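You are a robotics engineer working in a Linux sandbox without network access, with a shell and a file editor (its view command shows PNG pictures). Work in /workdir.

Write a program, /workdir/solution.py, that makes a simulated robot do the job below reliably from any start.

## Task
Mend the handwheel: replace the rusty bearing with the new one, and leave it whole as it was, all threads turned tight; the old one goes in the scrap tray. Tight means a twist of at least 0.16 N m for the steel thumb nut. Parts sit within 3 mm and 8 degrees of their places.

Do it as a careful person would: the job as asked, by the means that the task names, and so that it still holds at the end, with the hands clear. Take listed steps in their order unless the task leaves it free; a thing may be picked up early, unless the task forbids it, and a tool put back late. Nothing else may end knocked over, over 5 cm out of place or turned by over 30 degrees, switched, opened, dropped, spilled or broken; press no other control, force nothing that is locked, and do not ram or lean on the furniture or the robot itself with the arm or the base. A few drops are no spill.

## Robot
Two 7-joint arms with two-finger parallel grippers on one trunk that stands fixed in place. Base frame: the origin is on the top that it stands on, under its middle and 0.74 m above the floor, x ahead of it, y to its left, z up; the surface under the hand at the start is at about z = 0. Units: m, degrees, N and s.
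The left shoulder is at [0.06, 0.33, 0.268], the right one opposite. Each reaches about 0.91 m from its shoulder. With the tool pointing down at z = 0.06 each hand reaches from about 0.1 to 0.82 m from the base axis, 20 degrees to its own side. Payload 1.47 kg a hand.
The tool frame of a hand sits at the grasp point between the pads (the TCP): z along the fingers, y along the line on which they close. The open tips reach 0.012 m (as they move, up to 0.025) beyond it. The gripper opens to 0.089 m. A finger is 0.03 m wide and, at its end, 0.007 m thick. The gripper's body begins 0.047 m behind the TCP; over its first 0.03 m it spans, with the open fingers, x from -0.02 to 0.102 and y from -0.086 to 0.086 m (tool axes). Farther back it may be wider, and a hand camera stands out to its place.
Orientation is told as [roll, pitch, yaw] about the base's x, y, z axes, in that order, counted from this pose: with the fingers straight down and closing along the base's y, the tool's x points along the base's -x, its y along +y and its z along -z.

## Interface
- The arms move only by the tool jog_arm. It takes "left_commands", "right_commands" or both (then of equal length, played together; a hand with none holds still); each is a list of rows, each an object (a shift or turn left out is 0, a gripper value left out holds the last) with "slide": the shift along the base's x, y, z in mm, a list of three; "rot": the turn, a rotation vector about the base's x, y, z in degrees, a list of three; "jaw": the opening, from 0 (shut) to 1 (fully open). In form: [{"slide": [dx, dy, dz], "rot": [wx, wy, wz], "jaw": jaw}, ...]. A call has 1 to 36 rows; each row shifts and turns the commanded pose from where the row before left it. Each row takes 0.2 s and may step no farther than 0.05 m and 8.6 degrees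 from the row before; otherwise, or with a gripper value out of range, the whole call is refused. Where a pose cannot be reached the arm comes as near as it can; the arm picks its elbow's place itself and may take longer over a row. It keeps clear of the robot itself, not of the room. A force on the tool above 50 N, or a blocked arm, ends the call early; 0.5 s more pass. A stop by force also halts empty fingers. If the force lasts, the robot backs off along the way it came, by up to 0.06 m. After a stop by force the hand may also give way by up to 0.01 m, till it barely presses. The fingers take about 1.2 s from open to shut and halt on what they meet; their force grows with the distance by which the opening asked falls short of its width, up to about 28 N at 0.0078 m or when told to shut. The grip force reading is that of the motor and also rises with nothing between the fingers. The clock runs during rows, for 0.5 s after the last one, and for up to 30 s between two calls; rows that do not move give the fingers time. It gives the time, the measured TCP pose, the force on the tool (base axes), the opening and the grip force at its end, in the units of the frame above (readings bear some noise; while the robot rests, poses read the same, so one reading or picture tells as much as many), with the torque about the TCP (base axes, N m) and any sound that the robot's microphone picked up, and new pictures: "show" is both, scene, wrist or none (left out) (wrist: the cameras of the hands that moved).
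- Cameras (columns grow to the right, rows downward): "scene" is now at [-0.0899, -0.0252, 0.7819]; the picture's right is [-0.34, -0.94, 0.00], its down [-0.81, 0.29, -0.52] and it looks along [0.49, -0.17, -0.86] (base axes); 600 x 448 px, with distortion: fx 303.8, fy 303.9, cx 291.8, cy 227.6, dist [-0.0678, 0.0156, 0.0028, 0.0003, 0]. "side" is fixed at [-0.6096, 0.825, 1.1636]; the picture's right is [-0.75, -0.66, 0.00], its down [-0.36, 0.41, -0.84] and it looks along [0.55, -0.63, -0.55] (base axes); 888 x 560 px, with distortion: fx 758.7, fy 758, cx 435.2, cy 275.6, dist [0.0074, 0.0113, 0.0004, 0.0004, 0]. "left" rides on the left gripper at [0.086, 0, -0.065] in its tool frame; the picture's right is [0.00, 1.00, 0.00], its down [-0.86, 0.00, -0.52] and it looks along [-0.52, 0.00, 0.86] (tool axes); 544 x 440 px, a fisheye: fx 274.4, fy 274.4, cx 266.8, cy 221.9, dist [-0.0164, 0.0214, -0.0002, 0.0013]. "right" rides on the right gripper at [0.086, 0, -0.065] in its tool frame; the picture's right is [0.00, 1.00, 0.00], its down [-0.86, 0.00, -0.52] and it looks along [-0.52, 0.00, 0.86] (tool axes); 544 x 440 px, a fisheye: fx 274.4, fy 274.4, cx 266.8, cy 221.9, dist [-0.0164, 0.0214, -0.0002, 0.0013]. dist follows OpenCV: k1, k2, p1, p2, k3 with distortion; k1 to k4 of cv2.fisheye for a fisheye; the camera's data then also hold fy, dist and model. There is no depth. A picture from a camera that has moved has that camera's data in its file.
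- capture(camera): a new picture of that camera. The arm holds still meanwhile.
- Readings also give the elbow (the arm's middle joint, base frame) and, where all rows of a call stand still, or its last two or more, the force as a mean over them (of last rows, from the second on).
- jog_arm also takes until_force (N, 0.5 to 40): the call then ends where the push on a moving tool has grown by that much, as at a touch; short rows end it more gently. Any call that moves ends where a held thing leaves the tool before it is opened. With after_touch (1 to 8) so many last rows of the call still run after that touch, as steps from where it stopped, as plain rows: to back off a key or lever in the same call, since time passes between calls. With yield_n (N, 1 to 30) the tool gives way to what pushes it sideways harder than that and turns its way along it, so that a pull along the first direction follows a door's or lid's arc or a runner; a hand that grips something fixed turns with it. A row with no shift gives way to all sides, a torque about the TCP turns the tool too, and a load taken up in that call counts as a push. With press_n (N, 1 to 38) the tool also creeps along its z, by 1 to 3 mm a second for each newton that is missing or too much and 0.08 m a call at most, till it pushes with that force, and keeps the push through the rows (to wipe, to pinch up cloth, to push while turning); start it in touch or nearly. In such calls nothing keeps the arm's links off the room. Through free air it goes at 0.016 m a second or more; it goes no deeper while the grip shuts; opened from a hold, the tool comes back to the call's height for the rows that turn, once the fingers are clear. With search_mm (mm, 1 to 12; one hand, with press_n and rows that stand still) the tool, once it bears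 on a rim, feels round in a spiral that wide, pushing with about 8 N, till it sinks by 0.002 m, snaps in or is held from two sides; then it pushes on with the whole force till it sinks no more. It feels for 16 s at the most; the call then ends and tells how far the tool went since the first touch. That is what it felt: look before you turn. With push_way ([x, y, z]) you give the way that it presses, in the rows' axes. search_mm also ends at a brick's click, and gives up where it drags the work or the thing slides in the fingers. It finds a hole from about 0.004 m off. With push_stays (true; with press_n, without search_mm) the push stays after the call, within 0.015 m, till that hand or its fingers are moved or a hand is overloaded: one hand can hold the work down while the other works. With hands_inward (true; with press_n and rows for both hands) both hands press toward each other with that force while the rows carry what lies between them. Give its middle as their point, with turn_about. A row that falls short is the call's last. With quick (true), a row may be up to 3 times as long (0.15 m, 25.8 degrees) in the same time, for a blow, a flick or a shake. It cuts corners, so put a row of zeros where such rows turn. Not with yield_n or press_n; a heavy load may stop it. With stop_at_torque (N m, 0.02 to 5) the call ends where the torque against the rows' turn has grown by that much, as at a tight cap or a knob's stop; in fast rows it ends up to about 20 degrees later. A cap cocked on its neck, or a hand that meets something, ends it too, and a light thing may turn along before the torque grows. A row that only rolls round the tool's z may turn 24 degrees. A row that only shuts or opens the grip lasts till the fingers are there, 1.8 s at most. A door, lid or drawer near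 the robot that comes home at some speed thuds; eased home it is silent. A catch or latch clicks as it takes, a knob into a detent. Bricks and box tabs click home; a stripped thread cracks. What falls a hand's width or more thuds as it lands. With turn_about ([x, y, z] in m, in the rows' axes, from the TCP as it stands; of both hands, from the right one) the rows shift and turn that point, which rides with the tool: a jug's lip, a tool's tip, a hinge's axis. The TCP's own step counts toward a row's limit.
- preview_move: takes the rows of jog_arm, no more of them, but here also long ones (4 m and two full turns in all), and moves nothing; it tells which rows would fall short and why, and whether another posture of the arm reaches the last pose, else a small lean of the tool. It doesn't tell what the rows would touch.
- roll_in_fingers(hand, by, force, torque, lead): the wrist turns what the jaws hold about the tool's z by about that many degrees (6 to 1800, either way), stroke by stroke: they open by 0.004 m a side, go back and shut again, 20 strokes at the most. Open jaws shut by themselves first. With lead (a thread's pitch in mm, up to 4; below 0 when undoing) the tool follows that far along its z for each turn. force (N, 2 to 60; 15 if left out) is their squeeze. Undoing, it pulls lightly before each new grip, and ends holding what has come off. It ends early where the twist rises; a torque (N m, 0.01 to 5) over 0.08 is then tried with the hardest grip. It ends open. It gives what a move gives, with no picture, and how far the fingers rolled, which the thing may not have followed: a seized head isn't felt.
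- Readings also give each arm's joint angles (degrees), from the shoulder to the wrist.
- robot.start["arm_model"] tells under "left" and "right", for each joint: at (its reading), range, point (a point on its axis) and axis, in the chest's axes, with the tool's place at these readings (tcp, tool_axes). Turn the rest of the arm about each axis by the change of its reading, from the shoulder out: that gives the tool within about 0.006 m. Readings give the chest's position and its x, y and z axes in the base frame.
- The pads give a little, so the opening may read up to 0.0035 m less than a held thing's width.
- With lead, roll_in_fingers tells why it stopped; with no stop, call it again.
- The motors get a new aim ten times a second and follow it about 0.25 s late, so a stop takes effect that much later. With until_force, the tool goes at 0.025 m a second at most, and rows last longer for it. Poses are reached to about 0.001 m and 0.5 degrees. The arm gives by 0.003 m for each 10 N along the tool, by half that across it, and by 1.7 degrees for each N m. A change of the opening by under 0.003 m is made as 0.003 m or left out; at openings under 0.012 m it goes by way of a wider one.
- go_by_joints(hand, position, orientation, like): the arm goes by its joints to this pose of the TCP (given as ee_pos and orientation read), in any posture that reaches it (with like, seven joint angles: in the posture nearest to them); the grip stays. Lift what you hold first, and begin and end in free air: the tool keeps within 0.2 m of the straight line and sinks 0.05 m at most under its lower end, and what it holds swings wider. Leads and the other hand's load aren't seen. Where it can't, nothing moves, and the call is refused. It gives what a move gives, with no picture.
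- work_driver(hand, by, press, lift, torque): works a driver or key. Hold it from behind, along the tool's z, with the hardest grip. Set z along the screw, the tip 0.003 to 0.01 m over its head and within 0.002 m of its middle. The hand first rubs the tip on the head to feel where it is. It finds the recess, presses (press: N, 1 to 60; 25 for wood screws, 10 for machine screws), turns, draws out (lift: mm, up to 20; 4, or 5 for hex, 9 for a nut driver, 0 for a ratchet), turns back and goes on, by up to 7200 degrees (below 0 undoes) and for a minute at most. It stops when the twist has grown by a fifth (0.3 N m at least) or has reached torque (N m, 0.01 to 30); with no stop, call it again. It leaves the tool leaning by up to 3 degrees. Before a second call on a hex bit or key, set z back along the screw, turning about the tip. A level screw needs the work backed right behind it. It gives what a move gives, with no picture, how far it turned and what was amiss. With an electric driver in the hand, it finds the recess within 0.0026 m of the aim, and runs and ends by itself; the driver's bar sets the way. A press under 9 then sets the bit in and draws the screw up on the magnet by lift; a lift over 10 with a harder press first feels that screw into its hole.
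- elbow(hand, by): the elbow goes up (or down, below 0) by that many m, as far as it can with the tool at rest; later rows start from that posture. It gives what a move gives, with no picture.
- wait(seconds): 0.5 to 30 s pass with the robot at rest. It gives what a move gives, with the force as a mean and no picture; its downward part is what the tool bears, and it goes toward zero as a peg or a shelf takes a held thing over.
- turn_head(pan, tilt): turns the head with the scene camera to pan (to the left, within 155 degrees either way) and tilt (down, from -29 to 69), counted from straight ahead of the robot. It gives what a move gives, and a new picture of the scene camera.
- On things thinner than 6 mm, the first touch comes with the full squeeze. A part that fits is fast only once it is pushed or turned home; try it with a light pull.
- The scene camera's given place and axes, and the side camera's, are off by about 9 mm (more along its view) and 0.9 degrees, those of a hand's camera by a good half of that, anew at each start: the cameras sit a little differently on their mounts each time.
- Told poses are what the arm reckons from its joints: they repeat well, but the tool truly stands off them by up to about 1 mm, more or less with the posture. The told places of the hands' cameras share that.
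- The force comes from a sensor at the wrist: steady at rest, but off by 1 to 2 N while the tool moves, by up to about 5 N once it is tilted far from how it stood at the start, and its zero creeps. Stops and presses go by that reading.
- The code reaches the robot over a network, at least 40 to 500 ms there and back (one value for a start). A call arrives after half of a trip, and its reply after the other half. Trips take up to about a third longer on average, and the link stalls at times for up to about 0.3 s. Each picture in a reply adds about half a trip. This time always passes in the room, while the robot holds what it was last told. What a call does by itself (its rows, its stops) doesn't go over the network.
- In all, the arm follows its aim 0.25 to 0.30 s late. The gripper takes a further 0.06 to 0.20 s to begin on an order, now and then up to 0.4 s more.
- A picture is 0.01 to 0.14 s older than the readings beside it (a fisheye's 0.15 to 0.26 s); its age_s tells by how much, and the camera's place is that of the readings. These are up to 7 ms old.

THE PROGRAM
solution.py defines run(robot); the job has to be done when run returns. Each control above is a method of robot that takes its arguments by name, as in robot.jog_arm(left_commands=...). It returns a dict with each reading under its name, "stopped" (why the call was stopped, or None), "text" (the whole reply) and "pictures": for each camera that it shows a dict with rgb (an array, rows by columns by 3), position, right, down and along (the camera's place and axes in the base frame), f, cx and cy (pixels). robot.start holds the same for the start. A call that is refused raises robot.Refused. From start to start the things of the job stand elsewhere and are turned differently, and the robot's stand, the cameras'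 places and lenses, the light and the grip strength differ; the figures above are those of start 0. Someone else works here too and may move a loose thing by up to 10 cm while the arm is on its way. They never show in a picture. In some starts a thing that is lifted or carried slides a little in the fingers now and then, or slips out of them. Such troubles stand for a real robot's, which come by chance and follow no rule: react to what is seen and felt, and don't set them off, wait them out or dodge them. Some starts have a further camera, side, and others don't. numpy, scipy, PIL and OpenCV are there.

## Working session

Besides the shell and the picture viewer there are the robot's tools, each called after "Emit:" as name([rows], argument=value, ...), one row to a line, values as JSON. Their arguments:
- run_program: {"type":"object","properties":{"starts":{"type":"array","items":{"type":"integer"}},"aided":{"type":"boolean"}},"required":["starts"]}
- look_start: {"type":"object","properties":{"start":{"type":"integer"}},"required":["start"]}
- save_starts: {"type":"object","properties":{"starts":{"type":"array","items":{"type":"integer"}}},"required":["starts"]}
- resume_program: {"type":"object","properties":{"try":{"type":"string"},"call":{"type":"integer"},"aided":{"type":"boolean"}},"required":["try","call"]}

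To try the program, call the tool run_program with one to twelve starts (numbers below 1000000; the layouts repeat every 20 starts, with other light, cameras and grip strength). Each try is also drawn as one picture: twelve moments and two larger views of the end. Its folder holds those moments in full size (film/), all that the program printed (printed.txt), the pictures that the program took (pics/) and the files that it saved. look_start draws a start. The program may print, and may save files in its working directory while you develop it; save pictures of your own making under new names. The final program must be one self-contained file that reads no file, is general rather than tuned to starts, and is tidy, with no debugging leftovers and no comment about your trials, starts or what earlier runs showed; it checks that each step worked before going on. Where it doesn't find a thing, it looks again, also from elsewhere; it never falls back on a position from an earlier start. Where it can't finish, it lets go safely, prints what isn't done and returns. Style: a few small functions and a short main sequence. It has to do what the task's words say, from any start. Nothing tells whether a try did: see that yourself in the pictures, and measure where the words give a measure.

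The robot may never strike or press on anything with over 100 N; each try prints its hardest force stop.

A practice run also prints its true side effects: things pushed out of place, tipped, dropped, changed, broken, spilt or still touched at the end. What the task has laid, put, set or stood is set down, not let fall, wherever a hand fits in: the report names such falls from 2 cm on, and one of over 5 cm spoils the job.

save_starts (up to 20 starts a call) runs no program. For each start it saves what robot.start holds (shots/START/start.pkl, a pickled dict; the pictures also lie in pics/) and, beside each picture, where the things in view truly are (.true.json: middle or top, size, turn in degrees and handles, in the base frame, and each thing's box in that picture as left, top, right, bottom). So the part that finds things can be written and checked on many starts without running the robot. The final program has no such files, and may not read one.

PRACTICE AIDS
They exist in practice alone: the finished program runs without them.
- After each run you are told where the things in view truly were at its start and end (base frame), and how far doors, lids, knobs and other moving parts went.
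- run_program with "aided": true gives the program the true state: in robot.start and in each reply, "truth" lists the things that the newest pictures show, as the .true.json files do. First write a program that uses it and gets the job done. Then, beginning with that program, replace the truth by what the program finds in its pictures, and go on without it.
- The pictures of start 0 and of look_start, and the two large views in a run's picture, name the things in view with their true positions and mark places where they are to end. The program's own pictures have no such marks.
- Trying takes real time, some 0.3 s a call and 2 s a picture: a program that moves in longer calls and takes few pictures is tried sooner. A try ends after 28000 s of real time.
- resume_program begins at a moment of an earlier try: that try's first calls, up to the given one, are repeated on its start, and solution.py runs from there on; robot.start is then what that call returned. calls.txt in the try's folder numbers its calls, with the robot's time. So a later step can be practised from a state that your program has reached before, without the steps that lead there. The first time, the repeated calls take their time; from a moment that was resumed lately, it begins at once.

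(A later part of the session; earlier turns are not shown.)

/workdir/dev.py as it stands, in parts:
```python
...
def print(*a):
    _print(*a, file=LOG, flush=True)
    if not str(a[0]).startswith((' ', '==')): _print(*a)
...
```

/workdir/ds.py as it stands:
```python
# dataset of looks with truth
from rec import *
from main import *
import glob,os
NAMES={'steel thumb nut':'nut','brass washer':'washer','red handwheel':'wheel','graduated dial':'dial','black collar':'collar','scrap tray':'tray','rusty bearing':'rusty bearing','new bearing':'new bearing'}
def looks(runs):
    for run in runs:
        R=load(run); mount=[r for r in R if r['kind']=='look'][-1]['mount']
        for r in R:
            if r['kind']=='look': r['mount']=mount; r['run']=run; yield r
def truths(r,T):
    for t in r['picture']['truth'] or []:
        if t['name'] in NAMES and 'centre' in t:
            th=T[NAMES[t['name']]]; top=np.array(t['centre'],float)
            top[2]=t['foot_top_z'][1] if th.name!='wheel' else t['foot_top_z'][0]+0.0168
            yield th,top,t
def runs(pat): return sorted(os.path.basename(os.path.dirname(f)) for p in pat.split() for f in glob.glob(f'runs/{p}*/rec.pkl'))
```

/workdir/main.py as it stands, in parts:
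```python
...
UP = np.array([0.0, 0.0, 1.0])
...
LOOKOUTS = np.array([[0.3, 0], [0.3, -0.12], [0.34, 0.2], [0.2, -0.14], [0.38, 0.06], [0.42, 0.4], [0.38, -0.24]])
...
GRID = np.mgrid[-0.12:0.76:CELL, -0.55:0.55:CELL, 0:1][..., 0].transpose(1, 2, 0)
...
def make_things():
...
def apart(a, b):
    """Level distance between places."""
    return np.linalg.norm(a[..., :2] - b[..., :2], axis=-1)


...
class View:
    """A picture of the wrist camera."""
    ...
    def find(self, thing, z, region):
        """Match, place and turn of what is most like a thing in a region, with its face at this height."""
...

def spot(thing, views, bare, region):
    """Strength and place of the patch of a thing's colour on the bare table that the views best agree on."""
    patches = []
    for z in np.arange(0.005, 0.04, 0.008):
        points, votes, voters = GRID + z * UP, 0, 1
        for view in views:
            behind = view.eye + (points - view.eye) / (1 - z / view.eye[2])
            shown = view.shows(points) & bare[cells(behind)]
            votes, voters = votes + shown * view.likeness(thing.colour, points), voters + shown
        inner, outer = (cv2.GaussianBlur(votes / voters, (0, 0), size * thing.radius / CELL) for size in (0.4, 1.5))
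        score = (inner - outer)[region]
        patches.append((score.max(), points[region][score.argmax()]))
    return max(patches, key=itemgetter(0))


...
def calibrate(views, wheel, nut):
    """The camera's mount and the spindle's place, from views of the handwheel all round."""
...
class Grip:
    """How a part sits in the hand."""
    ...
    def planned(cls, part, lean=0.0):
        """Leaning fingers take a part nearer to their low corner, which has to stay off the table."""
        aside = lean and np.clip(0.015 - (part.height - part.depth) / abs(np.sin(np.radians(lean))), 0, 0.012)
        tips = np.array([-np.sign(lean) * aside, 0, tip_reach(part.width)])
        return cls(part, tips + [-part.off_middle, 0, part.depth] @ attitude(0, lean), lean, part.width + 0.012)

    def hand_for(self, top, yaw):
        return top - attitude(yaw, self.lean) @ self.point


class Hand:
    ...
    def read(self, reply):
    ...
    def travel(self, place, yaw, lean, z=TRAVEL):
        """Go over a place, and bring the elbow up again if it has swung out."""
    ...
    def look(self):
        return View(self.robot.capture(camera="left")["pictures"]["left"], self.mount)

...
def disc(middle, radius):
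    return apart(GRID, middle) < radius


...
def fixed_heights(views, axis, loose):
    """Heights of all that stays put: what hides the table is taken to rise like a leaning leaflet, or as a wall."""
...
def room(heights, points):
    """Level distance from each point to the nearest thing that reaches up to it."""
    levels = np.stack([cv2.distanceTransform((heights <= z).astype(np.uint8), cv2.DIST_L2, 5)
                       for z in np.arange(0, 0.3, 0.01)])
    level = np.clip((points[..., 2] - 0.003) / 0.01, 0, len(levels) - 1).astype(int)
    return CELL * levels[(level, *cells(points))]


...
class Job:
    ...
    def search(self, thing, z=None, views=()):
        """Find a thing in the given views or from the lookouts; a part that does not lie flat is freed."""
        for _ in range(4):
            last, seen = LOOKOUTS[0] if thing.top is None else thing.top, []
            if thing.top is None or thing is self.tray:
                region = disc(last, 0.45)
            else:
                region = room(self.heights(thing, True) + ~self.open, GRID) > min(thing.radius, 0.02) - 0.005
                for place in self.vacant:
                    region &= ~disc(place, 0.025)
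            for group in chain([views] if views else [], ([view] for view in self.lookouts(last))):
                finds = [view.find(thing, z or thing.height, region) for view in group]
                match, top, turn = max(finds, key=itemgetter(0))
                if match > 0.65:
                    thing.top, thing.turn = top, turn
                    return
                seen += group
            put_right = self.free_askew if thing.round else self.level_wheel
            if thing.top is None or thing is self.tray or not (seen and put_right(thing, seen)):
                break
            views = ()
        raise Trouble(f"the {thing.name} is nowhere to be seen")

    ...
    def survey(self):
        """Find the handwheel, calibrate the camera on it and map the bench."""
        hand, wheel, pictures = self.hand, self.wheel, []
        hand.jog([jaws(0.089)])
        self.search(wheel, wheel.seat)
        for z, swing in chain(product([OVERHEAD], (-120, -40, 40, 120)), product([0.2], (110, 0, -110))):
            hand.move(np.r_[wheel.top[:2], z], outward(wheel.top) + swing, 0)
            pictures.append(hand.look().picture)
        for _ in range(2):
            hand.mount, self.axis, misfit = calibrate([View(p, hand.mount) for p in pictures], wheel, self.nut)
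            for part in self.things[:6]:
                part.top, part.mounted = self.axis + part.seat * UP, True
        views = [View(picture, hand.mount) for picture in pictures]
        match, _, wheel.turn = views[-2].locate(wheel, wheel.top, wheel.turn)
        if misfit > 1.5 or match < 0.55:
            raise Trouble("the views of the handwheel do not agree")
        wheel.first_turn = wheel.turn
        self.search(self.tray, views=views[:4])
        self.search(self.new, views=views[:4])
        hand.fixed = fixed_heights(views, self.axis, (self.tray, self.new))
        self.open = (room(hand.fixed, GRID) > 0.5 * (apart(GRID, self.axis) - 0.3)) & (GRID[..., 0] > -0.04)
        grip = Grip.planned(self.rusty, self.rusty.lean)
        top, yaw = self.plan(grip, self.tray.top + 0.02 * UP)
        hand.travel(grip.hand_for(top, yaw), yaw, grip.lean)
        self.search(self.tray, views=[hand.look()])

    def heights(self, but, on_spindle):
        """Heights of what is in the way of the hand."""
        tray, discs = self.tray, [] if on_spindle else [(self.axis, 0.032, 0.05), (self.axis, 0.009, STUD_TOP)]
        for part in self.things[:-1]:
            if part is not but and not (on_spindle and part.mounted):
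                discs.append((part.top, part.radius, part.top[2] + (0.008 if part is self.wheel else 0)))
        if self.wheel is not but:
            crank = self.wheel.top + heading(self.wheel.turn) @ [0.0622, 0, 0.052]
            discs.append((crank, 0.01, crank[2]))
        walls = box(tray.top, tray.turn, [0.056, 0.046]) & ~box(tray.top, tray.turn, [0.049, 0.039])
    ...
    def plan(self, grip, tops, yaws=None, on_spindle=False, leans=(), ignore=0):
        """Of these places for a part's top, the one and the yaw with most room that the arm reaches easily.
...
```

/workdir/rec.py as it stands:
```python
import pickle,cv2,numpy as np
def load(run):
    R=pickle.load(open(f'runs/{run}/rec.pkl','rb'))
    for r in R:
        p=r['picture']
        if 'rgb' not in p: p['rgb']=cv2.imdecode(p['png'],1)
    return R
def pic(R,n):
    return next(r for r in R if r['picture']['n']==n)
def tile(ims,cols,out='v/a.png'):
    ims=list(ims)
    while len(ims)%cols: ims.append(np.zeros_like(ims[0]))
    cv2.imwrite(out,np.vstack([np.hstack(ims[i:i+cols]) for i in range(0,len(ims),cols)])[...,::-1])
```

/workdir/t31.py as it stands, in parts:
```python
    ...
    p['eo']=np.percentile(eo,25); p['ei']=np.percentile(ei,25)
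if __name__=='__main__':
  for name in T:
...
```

View /workdir/runs/047_start127/film.png

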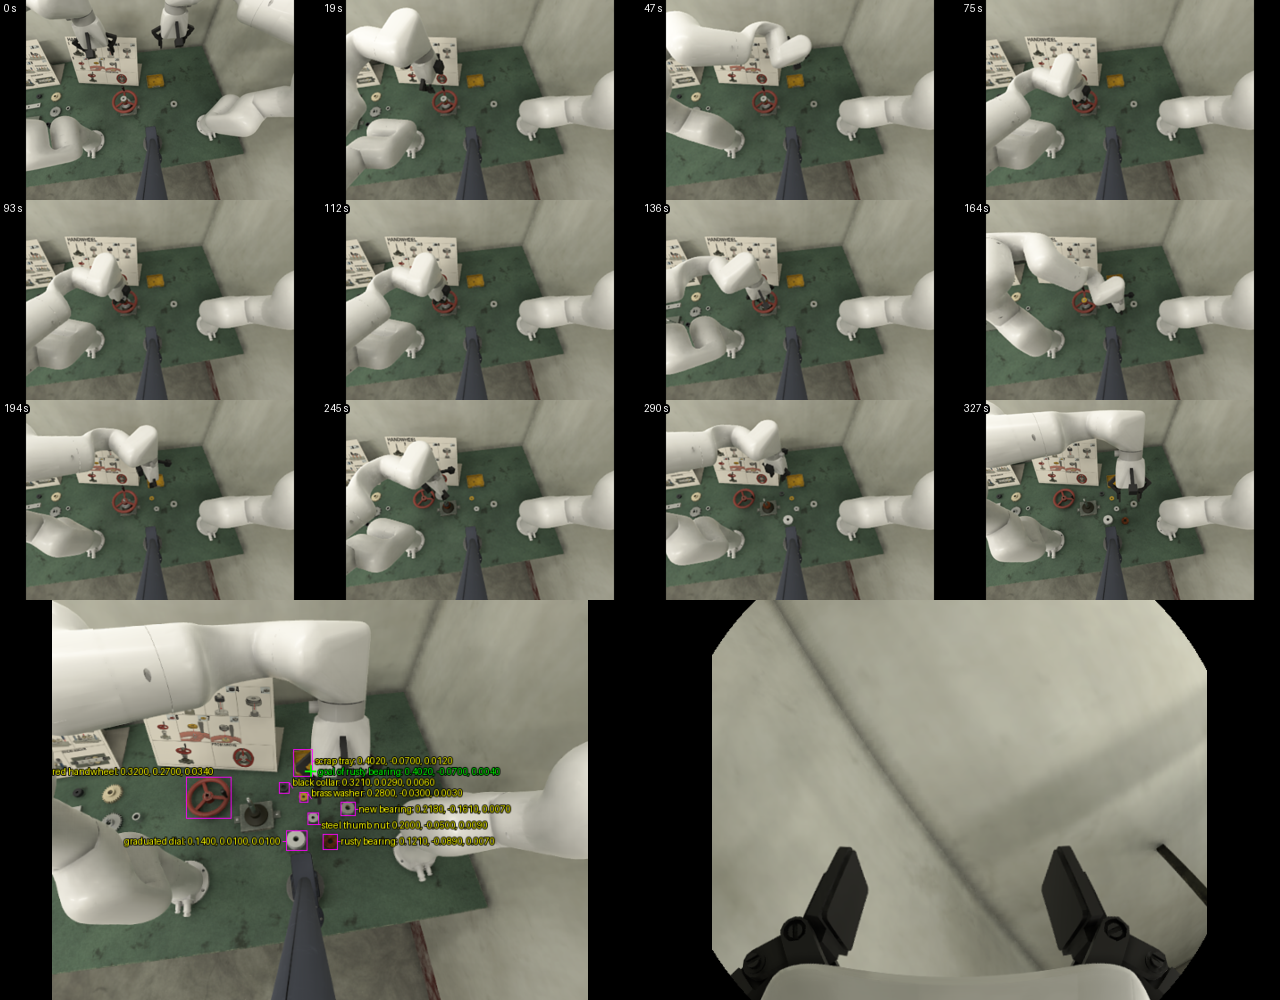

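```bash
cd /workdir && ls runs/047_start127 runs/047_start127/pics | head -80; tail -45 runs/047_start127/calls.txt | cut -c1-220; cat dev.py
```

```text
runs/047_start127:
calls.txt
film
film.png
pics
printed.txt
solution.py

runs/047_start127/pics:
000_left.json
000_left.png
000_right.json
000_right.png
000_scene.json
000_scene.png
000_side.json
000_side.png
007_left.json
007_left.png
009_left.json
009_left.png
012_left.json
012_left.png
014_left.json
014_left.png
017_left.json
017_left.png
019_left.json
019_left.png
022_left.json
022_left.png
024_left.json
024_left.png
032_left.json
032_left.png
108_left.json
108_left.png
129_left.json
129_left.png
150_left.json
150_left.png
164_left.json
164_left.png
172_left.json
172_left.png
192_left.json
192_left.png
213_left.json
213_left.png
142 249.7 s elbow
143 249.8 s capture
144 251.8 s jog_arm
145 256.0 s jog_arm
146 257.2 s jog_arm
147 259.4 s jog_arm
148 260.6 s jog_arm
149 260.8 s preview_move
150 261.0 s preview_move
151 263.2 s jog_arm
152 264.2 s jog_arm
153 268.6 s jog_arm
154 269.6 s jog_arm
155 271.0 s jog_arm
156 275.2 s jog_arm
157 276.4 s jog_arm
158 277.6 s preview_move
159 277.7 s preview_move
160 279.5 s jog_arm
161 279.6 s capture
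162 281.6 s jog_arm
163 285.9 s jog_arm
164 287.1 s jog_arm
165 289.3 s jog_arm
166 290.5 s jog_arm
167 290.7 s preview_move
168 290.8 s preview_move
169 294.8 s jog_arm
170 296.3 s elbow
171 297.3 s jog_arm
172 302.1 s jog_arm
173 303.1 s jog_arm
174 305.1 s jog_arm
175 309.9 s jog_arm
176 311.1 s jog_arm
177 312.1 s preview_move
178 312.2 s preview_move
179 314.8 s jog_arm
180 314.9 s capture
181 317.0 s jog_arm
182 321.1 s jog_arm
183 322.1 s jog_arm
184 324.4 s jog_arm
185 325.6 s jog_arm
186 327.2 s jog_arm


# ======== development hooks
import pickle, time, traceback
np.set_printoptions(precision=4, suppress=True, linewidth=250)
LOG = open('log.txt', 'w'); _print = print
def print(*a):
    _print(*a, file=LOG, flush=True)
    if not str(a[0]).startswith((' ', '==')): _print(*a)
REC = []; TRUTH = [None]; NAMES = {'nut':'steel thumb nut','washer':'brass washer','wheel':'red handwheel','dial':'graduated dial','collar':'black collar','tray':'scrap tray'}
def _tru(name, truth=None):
    for t in (truth if truth is not None else TRUTH[0]) or []:
        if t['name'] == NAMES.get(name, name) and 'centre' in t: return t
def _ts(name, truth=None):
    t = _tru(name, truth); return 'TRUE %s yaw %s tilt %s z %s' % (t['centre'], t['yaw'], t['tilt'], t['foot_top_z']) if t else ''
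class Spy:
    def __init__(s, robot): s.r = robot; s.start = robot.start; s.Refused = robot.Refused; s.n = 0
    def __getattr__(s, name):
        def call(**kw):
            try: r = getattr(s.r, name)(**kw); s.n += 1
            except s.Refused as e: print('  REFUSED', name, e); raise
            if name == 'capture':
                TRUTH[0] = r.get('truth'); r['pictures']['left']['truth'] = r.get('truth'); r['pictures']['left']['n'] = s.n
            elif name == 'preview_move':
                if 'every row' not in r['text']: print('  #%d preview %s' % (s.n, r['text'][:300].replace('\n', ' ')))
            else:
                rows = kw.get('left_commands', []); opt = ' '.join('%s=%s' % (k, v) for k, v in kw.items() if k not in ('left_commands', 'push_way', 'position', 'orientation', 'like', 'hand'))
                extra = [l for l in r['text'].split('\n') if not l.startswith(('t:', 'left_', 'right_', 'chest', 'head', 'truth', 'left joints', 'right joints'))]
                print('  #%d %.0fs %s%d %s%s p%s o%s F%s M%s g%.4f J%s %s' % (s.n, r['t'], name[:3], len(rows), opt, ''.join(' jaw%.3f' % (q['jaw'] * .089) for q in rows if 'jaw' in q), r['left_ee_pos'], r['left_orientation'], r['left_force'], r['left_moment'], r['left_finger_gap'], [round(q) for q in r['left_joint angles']], ' '.join(extra).replace('the force on the tool changed by as much as was asked', 'TOUCH').replace('; the commanded pose is now the measured one', '')[:260]))
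            return r
        return call
def _wrap(cls, name, after):
    f = getattr(cls, name)
    def g(self, *a, **k):
        return after(f, self, *a, **k)
    setattr(cls, name, g)
def _locate(f, v, thing, top, turn):
    r = f(v, thing, top, turn); print(' LOCATE', thing.name, '#%d' % v.picture['n'], top, '->', r[1], '%.1f m%.2f' % (r[2], r[0]), _ts(thing.name, v.picture['truth']))
    REC.append(dict(kind='locate', name=thing.name, picture=v.picture, mount=v.mount, top=top, turn=turn, result=r)); return r
def _inhand(h, g, before):
    t = _tru(g.part.name)
    if not t: return ''
    mid = before[0] + attitude(0, before[1]).T @ [0, 0, -g.part.height / 2 if g.part.round else 0.0172]
    d = ((t['centre'] - h.place) @ h.axes - mid) * 1000
    return 'OFF %s%s' % (d.round(1), ' BIG' if np.linalg.norm(d) > 2 or t['tilt'] > 2 else '')
def _check(f, h):
    g = h.grip; before = (g.point.copy(), g.lean); v = f(h); ft = (FIT[0][0] - h.place) @ h.axes
    print(' GRIP', g.part.name, '#%d' % v.picture['n'], 'point', (before[0] * 1000).round(1), 'fit', (ft * 1000).round(1), round(FIT[0][1], 1), 'SLID' if np.linalg.norm(before[0] - g.point) > 0.002 else '', 'lean %.1f -> %.1f' % (before[1], g.lean), 'm%.2f' % v.match(g.part, h.held_top()), 'top', h.held_top(), _ts(g.part.name), _inhand(h, g, before))
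    REC.append(dict(kind='grip', name=g.part.name, picture=v.picture, mount=v.mount, place=h.place, axes=h.axes, before=before, after=(g.point.copy(), g.lean))); return v
def _plan(f, j, grip, tops, *a, **k):
    t = time.time(); r = f(j, grip, tops, *a, **k); print(' PLAN', grip.part.name, r[0], 'yaw %.0f swing %.0f' % (r[1], r[1] - outward(r[0])), '%.1fs' % (time.time() - t)); return r
def _say(f, j, *a, **k):
    print('==', f.__name__, *[getattr(x, 'name', '') for x in a]); return f(j, *a, **k)
def _look(f, h):
    v = f(h); REC.append(dict(kind='look', picture=v.picture, mount=v.mount, place=h.place, yaw=h.yaw, lean=h.lean)); return v
FIT = [None]
def _fit(f, v, *a, **k):
    FIT[0] = f(v, *a, **k); return FIT[0]
_wrap(View, 'fit', _fit); _wrap(View, 'locate', _locate); _wrap(Hand, 'check_grip', _check); _wrap(Job, 'plan', _plan); _wrap(Hand, 'look', _look)
for _n in ('search', 'survey', 'reach', 'lift', 'park', 'scrap', 'mount', 'unscrew', 'start_nut', 'tighten', 'recover', 'finish', 'inspect', 'free', 'drag', 'pinch', 'take_afresh', 'level_wheel', 'take_off_spokes'): _wrap(Job, _n, _say)
def _onsp(f, j, part):
    r = f(j, part); print(' ONSPINDLE', part.name, r, part.top, round(float(part.turn - (part.first_turn or 0)), 1), _ts(part.name)); return r
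_wrap(Job, 'see_on_spindle', _onsp); _wrap(Job, 'feel_on_spindle', _onsp)
def _num(f, v, dial, top, turn):
    r = f(v, dial, top, turn); print(' NUMERALS', round(turn, 1), '->', round(r, 1), _ts('dial')); return r
_wrap(View, 'numerals', _num)
_spot = spot
def spot(th, views, bare, region):
    r = _spot(th, views, bare, region); print(' SPOT', th.name, round(r[0], 2), r[1], *{_ts(th.name, v.picture['truth']) for v in views})
    REC.append(dict(kind='spot', name=th.name, ns=[v.picture['n'] for v in views], picture=views[0].picture, region=region, bare=bare, result=r)); return r
_calibrate = calibrate
def calibrate(*a):
    r = _calibrate(*a); print(' CAL', r[0][:3] * 1000, np.degrees(r[0][3:6]), r[0][6], r[1], r[2], _ts('nut')); return r
_run = run
def run(robot):
    try: _run(Spy(robot))
    finally:
        for r in REC:
            p = r['picture']
            if 'rgb' in p: p['png'] = cv2.imencode('.png', p.pop('rgb'))[1]
        pickle.dump(REC, open('rec.pkl', 'wb'))

_finish = Job.finish
_sys = __import__('sys')
def _carry_tb(f):
    def g(*a, **k):
        try: return f(*a, **k)
        except Exception as e:
            if not isinstance(e, Trouble): print('CRASH', traceback.format_exc())
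            raise
    return g
for _n in ('carry', 'survey', 'tighten', 'inspect'): setattr(Job, _n, _carry_tb(getattr(Job, _n)))
_wrap(Hand, 'unwind', lambda f, h: (print('== unwind') if abs(h.joints[2]) > 90 or h.joints[5] < 0 else None, f(h)))
_tilted_pose = tilted_pose
def tilted_pose(w, views):
    r = _tilted_pose(w, views); print(' TILTED m%.2f' % r[0], r[1], r[1] + 0.0172 * r[2][:, 2], 'tilt %.1f' % np.degrees(np.arccos(r[2][2, 2])), *{_ts('wheel', v.picture['truth']) for v in views}); return r
```

```bash
cd /workdir && head -36 runs/047_start127/calls.txt | tr '\n' ';'; cat runs/047_start127/pics/009_left.json | head -c 900; echo; cat off.py | head -50
```

```text
1 2.1 s go_by_joints;2 3.0 s jog_arm;3 3.0 s preview_move;4 4.2 s jog_arm;5 6.2 s jog_arm;6 6.3 s capture;7 9.5 s jog_arm;8 9.6 s capture;9 12.7 s jog_arm;10 12.7 s capture;11 15.6 s jog_arm;12 15.6 s capture;13 18.7 s jog_arm;14 18.8 s capture;15 20.4 s jog_arm;16 20.5 s capture;17 24.2 s jog_arm;18 24.3 s capture;19 27.9 s jog_arm;20 28.0 s capture;21 41.0 s preview_move;22 41.2 s preview_move;23 42.2 s jog_arm;24 47.4 s jog_arm;25 48.3 s elbow;26 48.4 s capture;27 50.5 s jog_arm;28 50.6 s preview_move;29 50.8 s preview_move;30 56.0 s jog_arm;31 57.0 s jog_arm;32 59.1 s jog_arm;33 60.2 s jog_arm;34 61.6 s jog_arm;35 64.4 s jog_arm;36 65.4 s jog_arm;{"position": [0.1452, 0.1045, 0.3736], "right": [-0.1449, 0.9894, -0.001], "down": [0.8451, 0.1244, 0.52], "along": [0.5146, 0.0744, -0.8542], "f": 274.4, "cx": 266.8, "cy": 221.9, "fy": 274.4, "dist": [-0.0164, 0.0214, -0.0002, 0.0013], "model": "fisheye", "age_s": 0.242}
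from ds import *
class FakeRobot:
    start=pickle.load(open('shots/0/start.pkl','rb'))
def offjob(run,n):
    R=load(run); L=[r for r in R if r['kind']=='look']; mount=L[-1]['mount']
    V=[View(r['picture'],mount) for r in L if r['lean']<5][:7]
    job=Job(FakeRobot()); T={t.name:t for t in job.things}
    for v in V:
        for th,top,t in truths(dict(picture=v.picture),T): th.top=top; th.turn=t['yaw']+90*(th.name in('wheel',))
    job.axis=job.nut.top*[1,1,0]
    for p in job.things[:6]: p.top=job.axis+p.seat*UP
    job.hand.fixed=fixed_heights(V,job.axis,(job.tray,job.new))
    job.open=room(job.hand.fixed, GRID) > 0.5 * (apart(GRID, job.axis) - 0.3)
    for r in L:
        if r['picture']['n']<=n:
            for th,top,t in truths(r,T):
                if top[2]<0.04: th.top=top; th.turn=t['yaw']+90*(th.name in('wheel',))
    for p in job.things[:6]: p.mounted=apart(p.top,job.axis)<0.01
    return job
```

```bash
cd /workdir && cat > r127.py <<'EOF'
import json, sys, pickle
from main import *
np.set_printoptions(precision=4, suppress=True, linewidth=200)
run = sys.argv[1]
def pic(n):
    p = {k: (np.array(v) if isinstance(v, list) else v) for k, v in json.load(open(f'runs/{run}/pics/{n:03d}_left.json')).items()}
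    p['rgb'] = cv2.imread(f'runs/{run}/pics/{n:03d}_left.png')[..., ::-1].copy(); return p
class FakeRobot:
    start=pickle.load(open('shots/0/start.pkl','rb'))
job = Job(FakeRobot()); hand = job.hand; wheel = job.wheel
job.search(wheel, wheel.seat, [View(pic(7), hand.mount)])
pictures = [pic(n) for n in (9, 12, 14, 17, 19, 22, 24)]
for _ in range(2):
    hand.mount, job.axis, misfit = calibrate([View(p, hand.mount) for p in pictures], wheel, job.nut)
    for part in job.things[:6]: part.top, part.mounted = job.axis + part.seat * UP, True
print(hand.mount, job.axis, misfit)
views = [View(p, hand.mount) for p in pictures]
for v in views[:4]: print(v.find(job.tray, job.tray.height, disc(LOOKOUTS[0], 0.45)))
job.search(job.tray, views=views[:4]); job.search(job.new, views=views[:4])
print(job.tray.top, job.tray.turn, job.new.top)
hand.fixed = fixed_heights(views, job.axis, (job.tray, job.new))
job.open = (room(hand.fixed, GRID) > 0.5 * (apart(GRID, job.axis) - 0.3)) & (GRID[..., 0] > -0.04)
v = View(pic(32), hand.mount)
region = disc(job.tray.top, 0.45)
print(v.find(job.tray, job.tray.height, region))
job.search(job.tray, views=[v])
print(job.tray.top, job.tray.turn)
H = job.heights(job.rusty, False)
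im = cv2.applyColorMap(np.clip(np.sqrt(H / 0.4) * 255, 0, 255).astype(np.uint8), cv2.COLORMAP_JET)[::-1, ::-1]
a = cv2.resize(im, None, fx=1.25, fy=1.25, interpolation=cv2.INTER_NEAREST)
cv2.imwrite('tmp.png', np.hstack([a, pic(32)['rgb'][..., ::-1]]))
EOF
python r127.py 047_start127
```

```text
[-0.0029 -0.0021 -0.0063 -0.0011  0.0135  0.0051  0.0026] [0.2315 0.1202 0.    ] 0.20240815744222118
(np.float64(0.9886679689645212), array([ 0.4031, -0.0677,  0.024 ]), np.float64(-89.66857142857143))
(np.float64(0.9911777991931755), array([ 0.4005, -0.0496,  0.024 ]), np.float64(-12.885714285714286))
(np.float64(0.4957000251972314), array([ 0.3594, -0.0672,  0.024 ]), np.float64(-89.97942857142857))
(np.float64(0.9839519942418122), array([ 0.4016, -0.067 ,  0.024 ]), np.float64(-89.48457142857143))
[ 0.4005 -0.0496  0.024 ] -12.885714285714286 [ 0.2222 -0.1615  0.014 ]
(np.float64(1.0), array([ 0.4008, -0.0709,  0.024 ]), np.float64(-89.34400000000001))
[ 0.4008 -0.0709  0.024 ] -89.34400000000001
```

View /workdir/tmp.png

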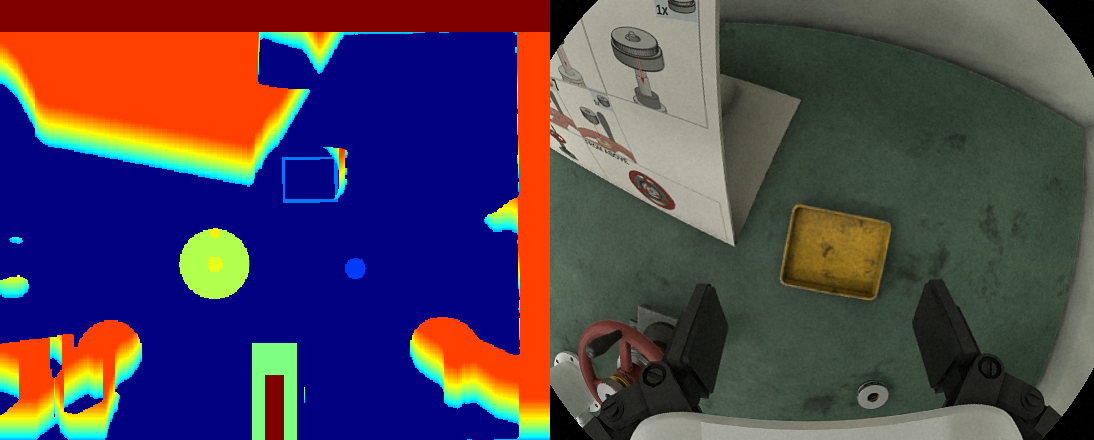

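```bash
cd /workdir && cp main.py main_v047.py && cat > p48.py <<'EOF'
s = open('main.py').read()
def rep(a, b):
    global s
    assert s.count(a) == 1, (s.count(a), a)
    s = s.replace(a, b)
rep('''                finds = [view.find(thing, z or thing.height, region) for view in group]
                match, top, turn = max(finds, key=itemgetter(0))
                if match > 0.65:
                    thing.top, thing.turn = top, turn
                    return
''', '''                find = agreed([view.find(thing, z or thing.height, region) for view in group])
                if find:
                    _, thing.top, thing.turn = find
                    return
''')
rep('''def spot(thing, views, bare, region):
''', '''def agreed(finds):
    """Of the good finds in several views, the best one at the place that most of them agree on."""
    good = [find for find in finds if find[0] > 0.65]
    return max(good, key=lambda a: a[0] + sum(apart(a[1], b[1]) < 0.008 for b in good), default=None)


def spot(thing, views, bare, region):
''')
rep('''        wheel.first_turn = wheel.turn
        self.search(self.tray, views=views[:4])
        self.search(self.new, views=views[:4])
        hand.fixed = fixed_heights(views, self.axis, (self.tray, self.new))
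        self.open = (room(hand.fixed, GRID) > 0.5 * (apart(GRID, self.axis) - 0.3)) & (GRID[..., 0] > -0.04)
        grip = Grip.planned(self.rusty, self.rusty.lean)
        top, yaw = self.plan(grip, self.tray.top + 0.02 * UP)
        hand.travel(grip.hand_for(top, yaw), yaw, grip.lean)
        self.search(self.tray, views=[hand.look()])
''', '''        wheel.first_turn = wheel.turn
        self.map_bench(views)

    def map_bench(self, views):
        """Find the loose things and note all else that stands about; the tray is seen again from close by."""
        hand, grip = self.hand, Grip.planned(self.rusty, self.rusty.lean)
        self.search(self.tray, views=views[:4])
        self.search(self.new, views=views[:4])
        loose = replace(self.tray), self.new
        self.note_fixed(fixed_heights(views, self.axis, loose))
        top, yaw = self.plan(grip, self.tray.top + 0.02 * UP, ignore=0.03)
        hand.travel(grip.hand_for(top, yaw), yaw, grip.lean)
        self.search(self.tray, views=[hand.look()])
        self.note_fixed(fixed_heights(views, self.axis, (self.tray, *loose)))

    def note_fixed(self, heights):
        self.hand.fixed = heights
        self.open = (room(heights, GRID) > 0.5 * (apart(GRID, self.axis) - 0.3)) & (GRID[..., 0] > -0.04)
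''')
s = s.replace(", ignore=0.03)\n        hand.travel(grip.hand_for(top, yaw), yaw, grip.lean)\n        self.search(self.tray", ")\n        hand.travel(grip.hand_for(top, yaw), yaw, grip.lean)\n        self.search(self.tray")
open('main.py', 'w').write(s)
EOF
python p48.py && python r127.py 047_start127 && grep -n "def map_bench" -A18 main.py
```

```text
[-0.0029 -0.0021 -0.0063 -0.0011  0.0135  0.0051  0.0026] [0.2315 0.1202 0.    ] 0.20240815744222118
(np.float64(0.9886679689645212), array([ 0.4031, -0.0677,  0.024 ]), np.float64(-89.66857142857143))
(np.float64(0.9911777991931755), array([ 0.4005, -0.0496,  0.024 ]), np.float64(-12.885714285714286))
(np.float64(0.4957000251972314), array([ 0.3594, -0.0672,  0.024 ]), np.float64(-89.97942857142857))
(np.float64(0.9839519942418122), array([ 0.4016, -0.067 ,  0.024 ]), np.float64(-89.48457142857143))
[ 0.4031 -0.0677  0.024 ] -89.66857142857143 [ 0.2222 -0.1615  0.014 ]
(np.float64(1.0), array([ 0.4008, -0.0709,  0.024 ]), np.float64(-89.34400000000001))
[ 0.4008 -0.0709  0.024 ] -89.34400000000001
852:    def map_bench(self, views):
853-        """Find the loose things and note all else that stands about; the tray is seen again from close by."""
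854-        hand, grip = self.hand, Grip.planned(self.rusty, self.rusty.lean)
855-        self.search(self.tray, views=views[:4])
856-        self.search(self.new, views=views[:4])
857-        loose = replace(self.tray), self.new
858-        self.note_fixed(fixed_heights(views, self.axis, loose))
859-        top, yaw = self.plan(grip, self.tray.top + 0.02 * UP)
860-        hand.travel(grip.hand_for(top, yaw), yaw, grip.lean)
861-        self.search(self.tray, views=[hand.look()])
862-        self.note_fixed(fixed_heights(views, self.axis, (self.tray, *loose)))
863-
864-    def note_fixed(self, heights):
865-        self.hand.fixed = heights
866-        self.open = (room(heights, GRID) > 0.5 * (apart(GRID, self.axis) - 0.3)) & (GRID[..., 0] > -0.04)
867-
868-    def heights(self, but, on_spindle):
869-        """Heights of what is in the way of the hand."""
870-        tray, discs = self.tray, [] if on_spindle else [(self.axis, 0.032, 0.05), (self.axis, 0.009, STUD_TOP)]
```

```bash
cd /workdir && cat ds.py; nproc; ls -d runs/0*_start*/rec.pkl | wc -l
```

```text
# dataset of looks with truth
from rec import *
from main import *
import glob,os
NAMES={'steel thumb nut':'nut','brass washer':'washer','red handwheel':'wheel','graduated dial':'dial','black collar':'collar','scrap tray':'tray','rusty bearing':'rusty bearing','new bearing':'new bearing'}
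def looks(runs):
    for run in runs:
        R=load(run); mount=[r for r in R if r['kind']=='look'][-1]['mount']
        for r in R:
            if r['kind']=='look': r['mount']=mount; r['run']=run; yield r
def truths(r,T):
    for t in r['picture']['truth'] or []:
        if t['name'] in NAMES and 'centre' in t:
            th=T[NAMES[t['name']]]; top=np.array(t['centre'],float)
            top[2]=t['foot_top_z'][1] if th.name!='wheel' else t['foot_top_z'][0]+0.0168
            yield th,top,t
def runs(pat): return sorted(os.path.basename(os.path.dirname(f)) for p in pat.split() for f in glob.glob(f'runs/{p}*/rec.pkl'))
2
197
```

```bash
cd /workdir && cat > t48.py <<'EOF'
from ds import *
import sys
from multiprocessing import Pool
def one(run):
    try: R = load(run)
    except Exception as e: return run, None
    L = [r for r in R if r['kind'] == 'look']
    if len(L) < 9: return run, None
    mount = L[-1]['mount']; T = {t.name: t for t in make_things()}
    V = [View(r['picture'], mount) for r in L if r['lean'] < 5][:4]
    true = {}
    for v in V:
        for th, top, t in truths(dict(picture=v.picture), T): true[th.name] = top
    out = []
    for name in ('tray', 'new bearing'):
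        if name not in true: continue
        finds = [v.find(T[name], T[name].height, disc(LOOKOUTS[0], 0.45)) for v in V]
        a, b = agreed(finds), max(finds, key=itemgetter(0))
        out.append((name, None if a is None else round(1000 * apart(a[1], true[name]), 1), round(1000 * apart(b[1], true[name]), 1), sum(f[0] > 0.65 and apart(f[1], true[name]) > 0.012 for f in finds)))
    return run, out
if __name__ == '__main__':
    cv2.setNumThreads(1)
    with Pool(2) as p:
        n = 0
        for run, out in p.imap(one, runs('03 04')):
            if out is None: continue
            n += 1
            for o in out:
                if o[1] is None or o[1] > 7 or o[2] > 7 or o[3]: print(run, o, flush=True)
        print(n, 'runs')
EOF
OMP_NUM_THREADS=1 timeout 570 python t48.py
```

```text
033_start56 ('tray', np.float64(2.0), np.float64(2.0), np.int64(1))
033_start57 ('tray', np.float64(1.9), np.float64(1.9), np.int64(1))
033_start59 ('tray', np.float64(2.3), np.float64(2.3), np.int64(1))
033_start60 ('new bearing', np.float64(2.5), np.float64(2.5), np.int64(1))
033_start62 ('tray', np.float64(1.4), np.float64(14.7), np.int64(1))
034_start46 ('tray', np.float64(5.1), np.float64(5.1), np.int64(1))
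034_start46 ('new bearing', np.float64(1.9), np.float64(1.9), np.int64(1))
034_start56 ('tray', np.float64(2.1), np.float64(2.1), np.int64(1))
034_start62 ('tray', np.float64(0.7), np.float64(14.5), np.int64(1))
035_start43 ('tray', np.float64(2.2), np.float64(2.2), np.int64(1))
035_start47 ('tray', np.float64(2.2), np.float64(2.2), np.int64(1))
035_start62 ('tray', np.float64(1.3), np.float64(17.3), np.int64(1))
036_start43 ('tray', np.float64(2.1), np.float64(2.1), np.int64(1))
036_start47 ('tray', np.float64(1.2), np.float64(1.2), np.int64(1))
036_start62 ('tray', np.float64(1.0), np.float64(13.3), np.int64(1))
037_start43 ('tray', np.float64(2.4), np.float64(2.4), np.int64(1))
037_start47 ('tray', np.float64(1.4), np.float64(1.4), np.int64(1))
037_start62 ('tray', np.float64(0.4), np.float64(15.9), np.int64(1))
037_start66 ('tray', np.float64(3.5), np.float64(3.5), np.int64(1))
037_start66 ('new bearing', np.float64(0.9), np.float64(0.9), np.int64(1))
038_start66 ('tray', np.float64(3.0), np.float64(3.0), np.int64(1))
038_start67 ('tray', np.float64(4.5), np.float64(4.5), np.int64(1))
038_start68 ('tray', np.float64(3.1), np.float64(3.1), np.int64(1))
038_start70 ('tray', np.float64(2.0), np.float64(2.0), np.int64(1))
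041_start47 ('tray', np.float64(1.4), np.float64(1.4), np.int64(1))
041_start54 ('tray', np.float64(2.7), np.float64(2.7), np.int64(1))
041_start67 ('tray', np.float64(4.6), np.float64(4.6), np.int64(1))
041_start74 ('tray', np.float64(0.7), np.float64(0.7), np.int64(1))
041_start76 ('tray', np.float64(3.9), np.float64(3.9), np.int64(1))
041_start77 ('tray', np.float64(3.5), np.float64(3.5), np.int64(1))
042_start79 ('tray', np.float64(6.8), np.float64(6.8), np.int64(1))
042_start82 ('tray', np.float64(6.4), np.float64(6.4), np.int64(1))
042_start86 ('new bearing', np.float64(0.8), np.float64(0.8), np.int64(1))
042_start87 ('tray', np.float64(4.6), np.float64(15.9), np.int64(1))
042_start88 ('tray', np.float64(2.2), np.float64(2.2), np.int64(1))
042_start88 ('new bearing', np.float64(0.8), np.float64(0.8), np.int64(1))
043_start82 ('tray', np.float64(5.2), np.float64(5.2), np.int64(1))
043_start89 ('tray', np.float64(2.1), np.float64(2.1), np.int64(1))
043_start90 ('new bearing', np.float64(2.2), np.float64(2.2), np.int64(1))
043_start94 ('tray', np.float64(2.1), np.float64(2.1), np.int64(1))
043_start96 ('tray', np.float64(6.0), np.float64(6.0), np.int64(1))
044_start74 ('tray', np.float64(13.1), np.float64(2.4), np.int64(2))
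045_start74 ('tray', np.float64(2.4), np.float64(2.4), np.int64(1))
045_start77 ('tray', np.float64(2.3), np.float64(2.3), np.int64(1))
046_start102 ('tray', np.float64(3.3), np.float64(3.3), np.int64(1))
046_start105 ('new bearing', np.float64(1.3), np.float64(1.3), np.int64(1))
046_start106 ('tray', np.float64(3.0), np.float64(3.0), np.int64(1))
046_start107 ('tray', np.float64(1.8), np.float64(1.8), np.int64(1))
046_start108 ('tray', np.float64(2.1), np.float64(2.1), np.int64(2))
046_start110 ('tray', np.float64(3.0), np.float64(3.0), np.int64(2))
046_start97 ('tray', np.float64(1.8), np.float64(1.8), np.int64(1))
046_start99 ('tray', np.float64(4.3), np.float64(4.3), np.int64(1))
97 runs
```

```bash
cd /workdir && cat > t49.py <<'EOF'
from ds import *
import sys
from multiprocessing import Pool
def one(run):
    try: R = load(run)
    except Exception as e: return run, None
    L = [r for r in R if r['kind'] == 'look']
    if len(L) < 9: return run, None
    mount = L[-1]['mount']; T = {t.name: t for t in make_things()}
    V = [View(r['picture'], mount) for r in L if r['lean'] < 5][:4]
    true = {}
    for v in V:
        for th, top, t in truths(dict(picture=v.picture), T): true[th.name] = top
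    if 'tray' not in true: return run, None
    out = []
    G = [View(r['picture'], mount) for r in R if r['kind'] == 'grip' and r['name'] == 'rusty bearing' and apart(r['place'], true['tray']) < 0.03]
    for outer in (0.042, 0.05):
        tray = replace(T['tray'], face=(0.022, outer)); tray.round = False
        finds = [v.find(tray, tray.height, disc(LOOKOUTS[0], 0.45)) for v in V]
        a = agreed(finds)
        out.append((99 if a is None else 1000 * apart(a[1], true['tray']), sum(f[0] > 0.65 and apart(f[1], true['tray']) > 0.012 for f in finds), sum(f[0] > 0.65 and apart(f[1], true['tray']) < 0.012 for f in finds), G[0].match(tray, true['tray']) if G else np.nan))
    return run, np.array(out, float)
if __name__ == '__main__':
    cv2.setNumThreads(1)
    with Pool(2) as p:
        A = np.array([o for run, o in p.imap(one, runs('03 04')) if o is not None])
    np.set_printoptions(precision=2, suppress=True)
    print(len(A)); print('mean', np.nanmean(A, 0)); print('max', np.nanmax(A, 0)); print('min', np.nanmin(A, 0))
EOF
OMP_NUM_THREADS=1 timeout 570 python t49.py
```

```text
97
mean [[2.79 0.49 2.69 0.63]
 [2.81 0.46 2.66 0.63]]
max [[13.13  2.    4.    0.67]
 [ 8.39  2.    4.    0.66]]
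min [[0.14 0.   1.   0.59]
 [0.4  0.   1.   0.6 ]]
```

```bash
cd /workdir && cp main.py solution.py && python -c "import solution"
```

```text
(no output)
```

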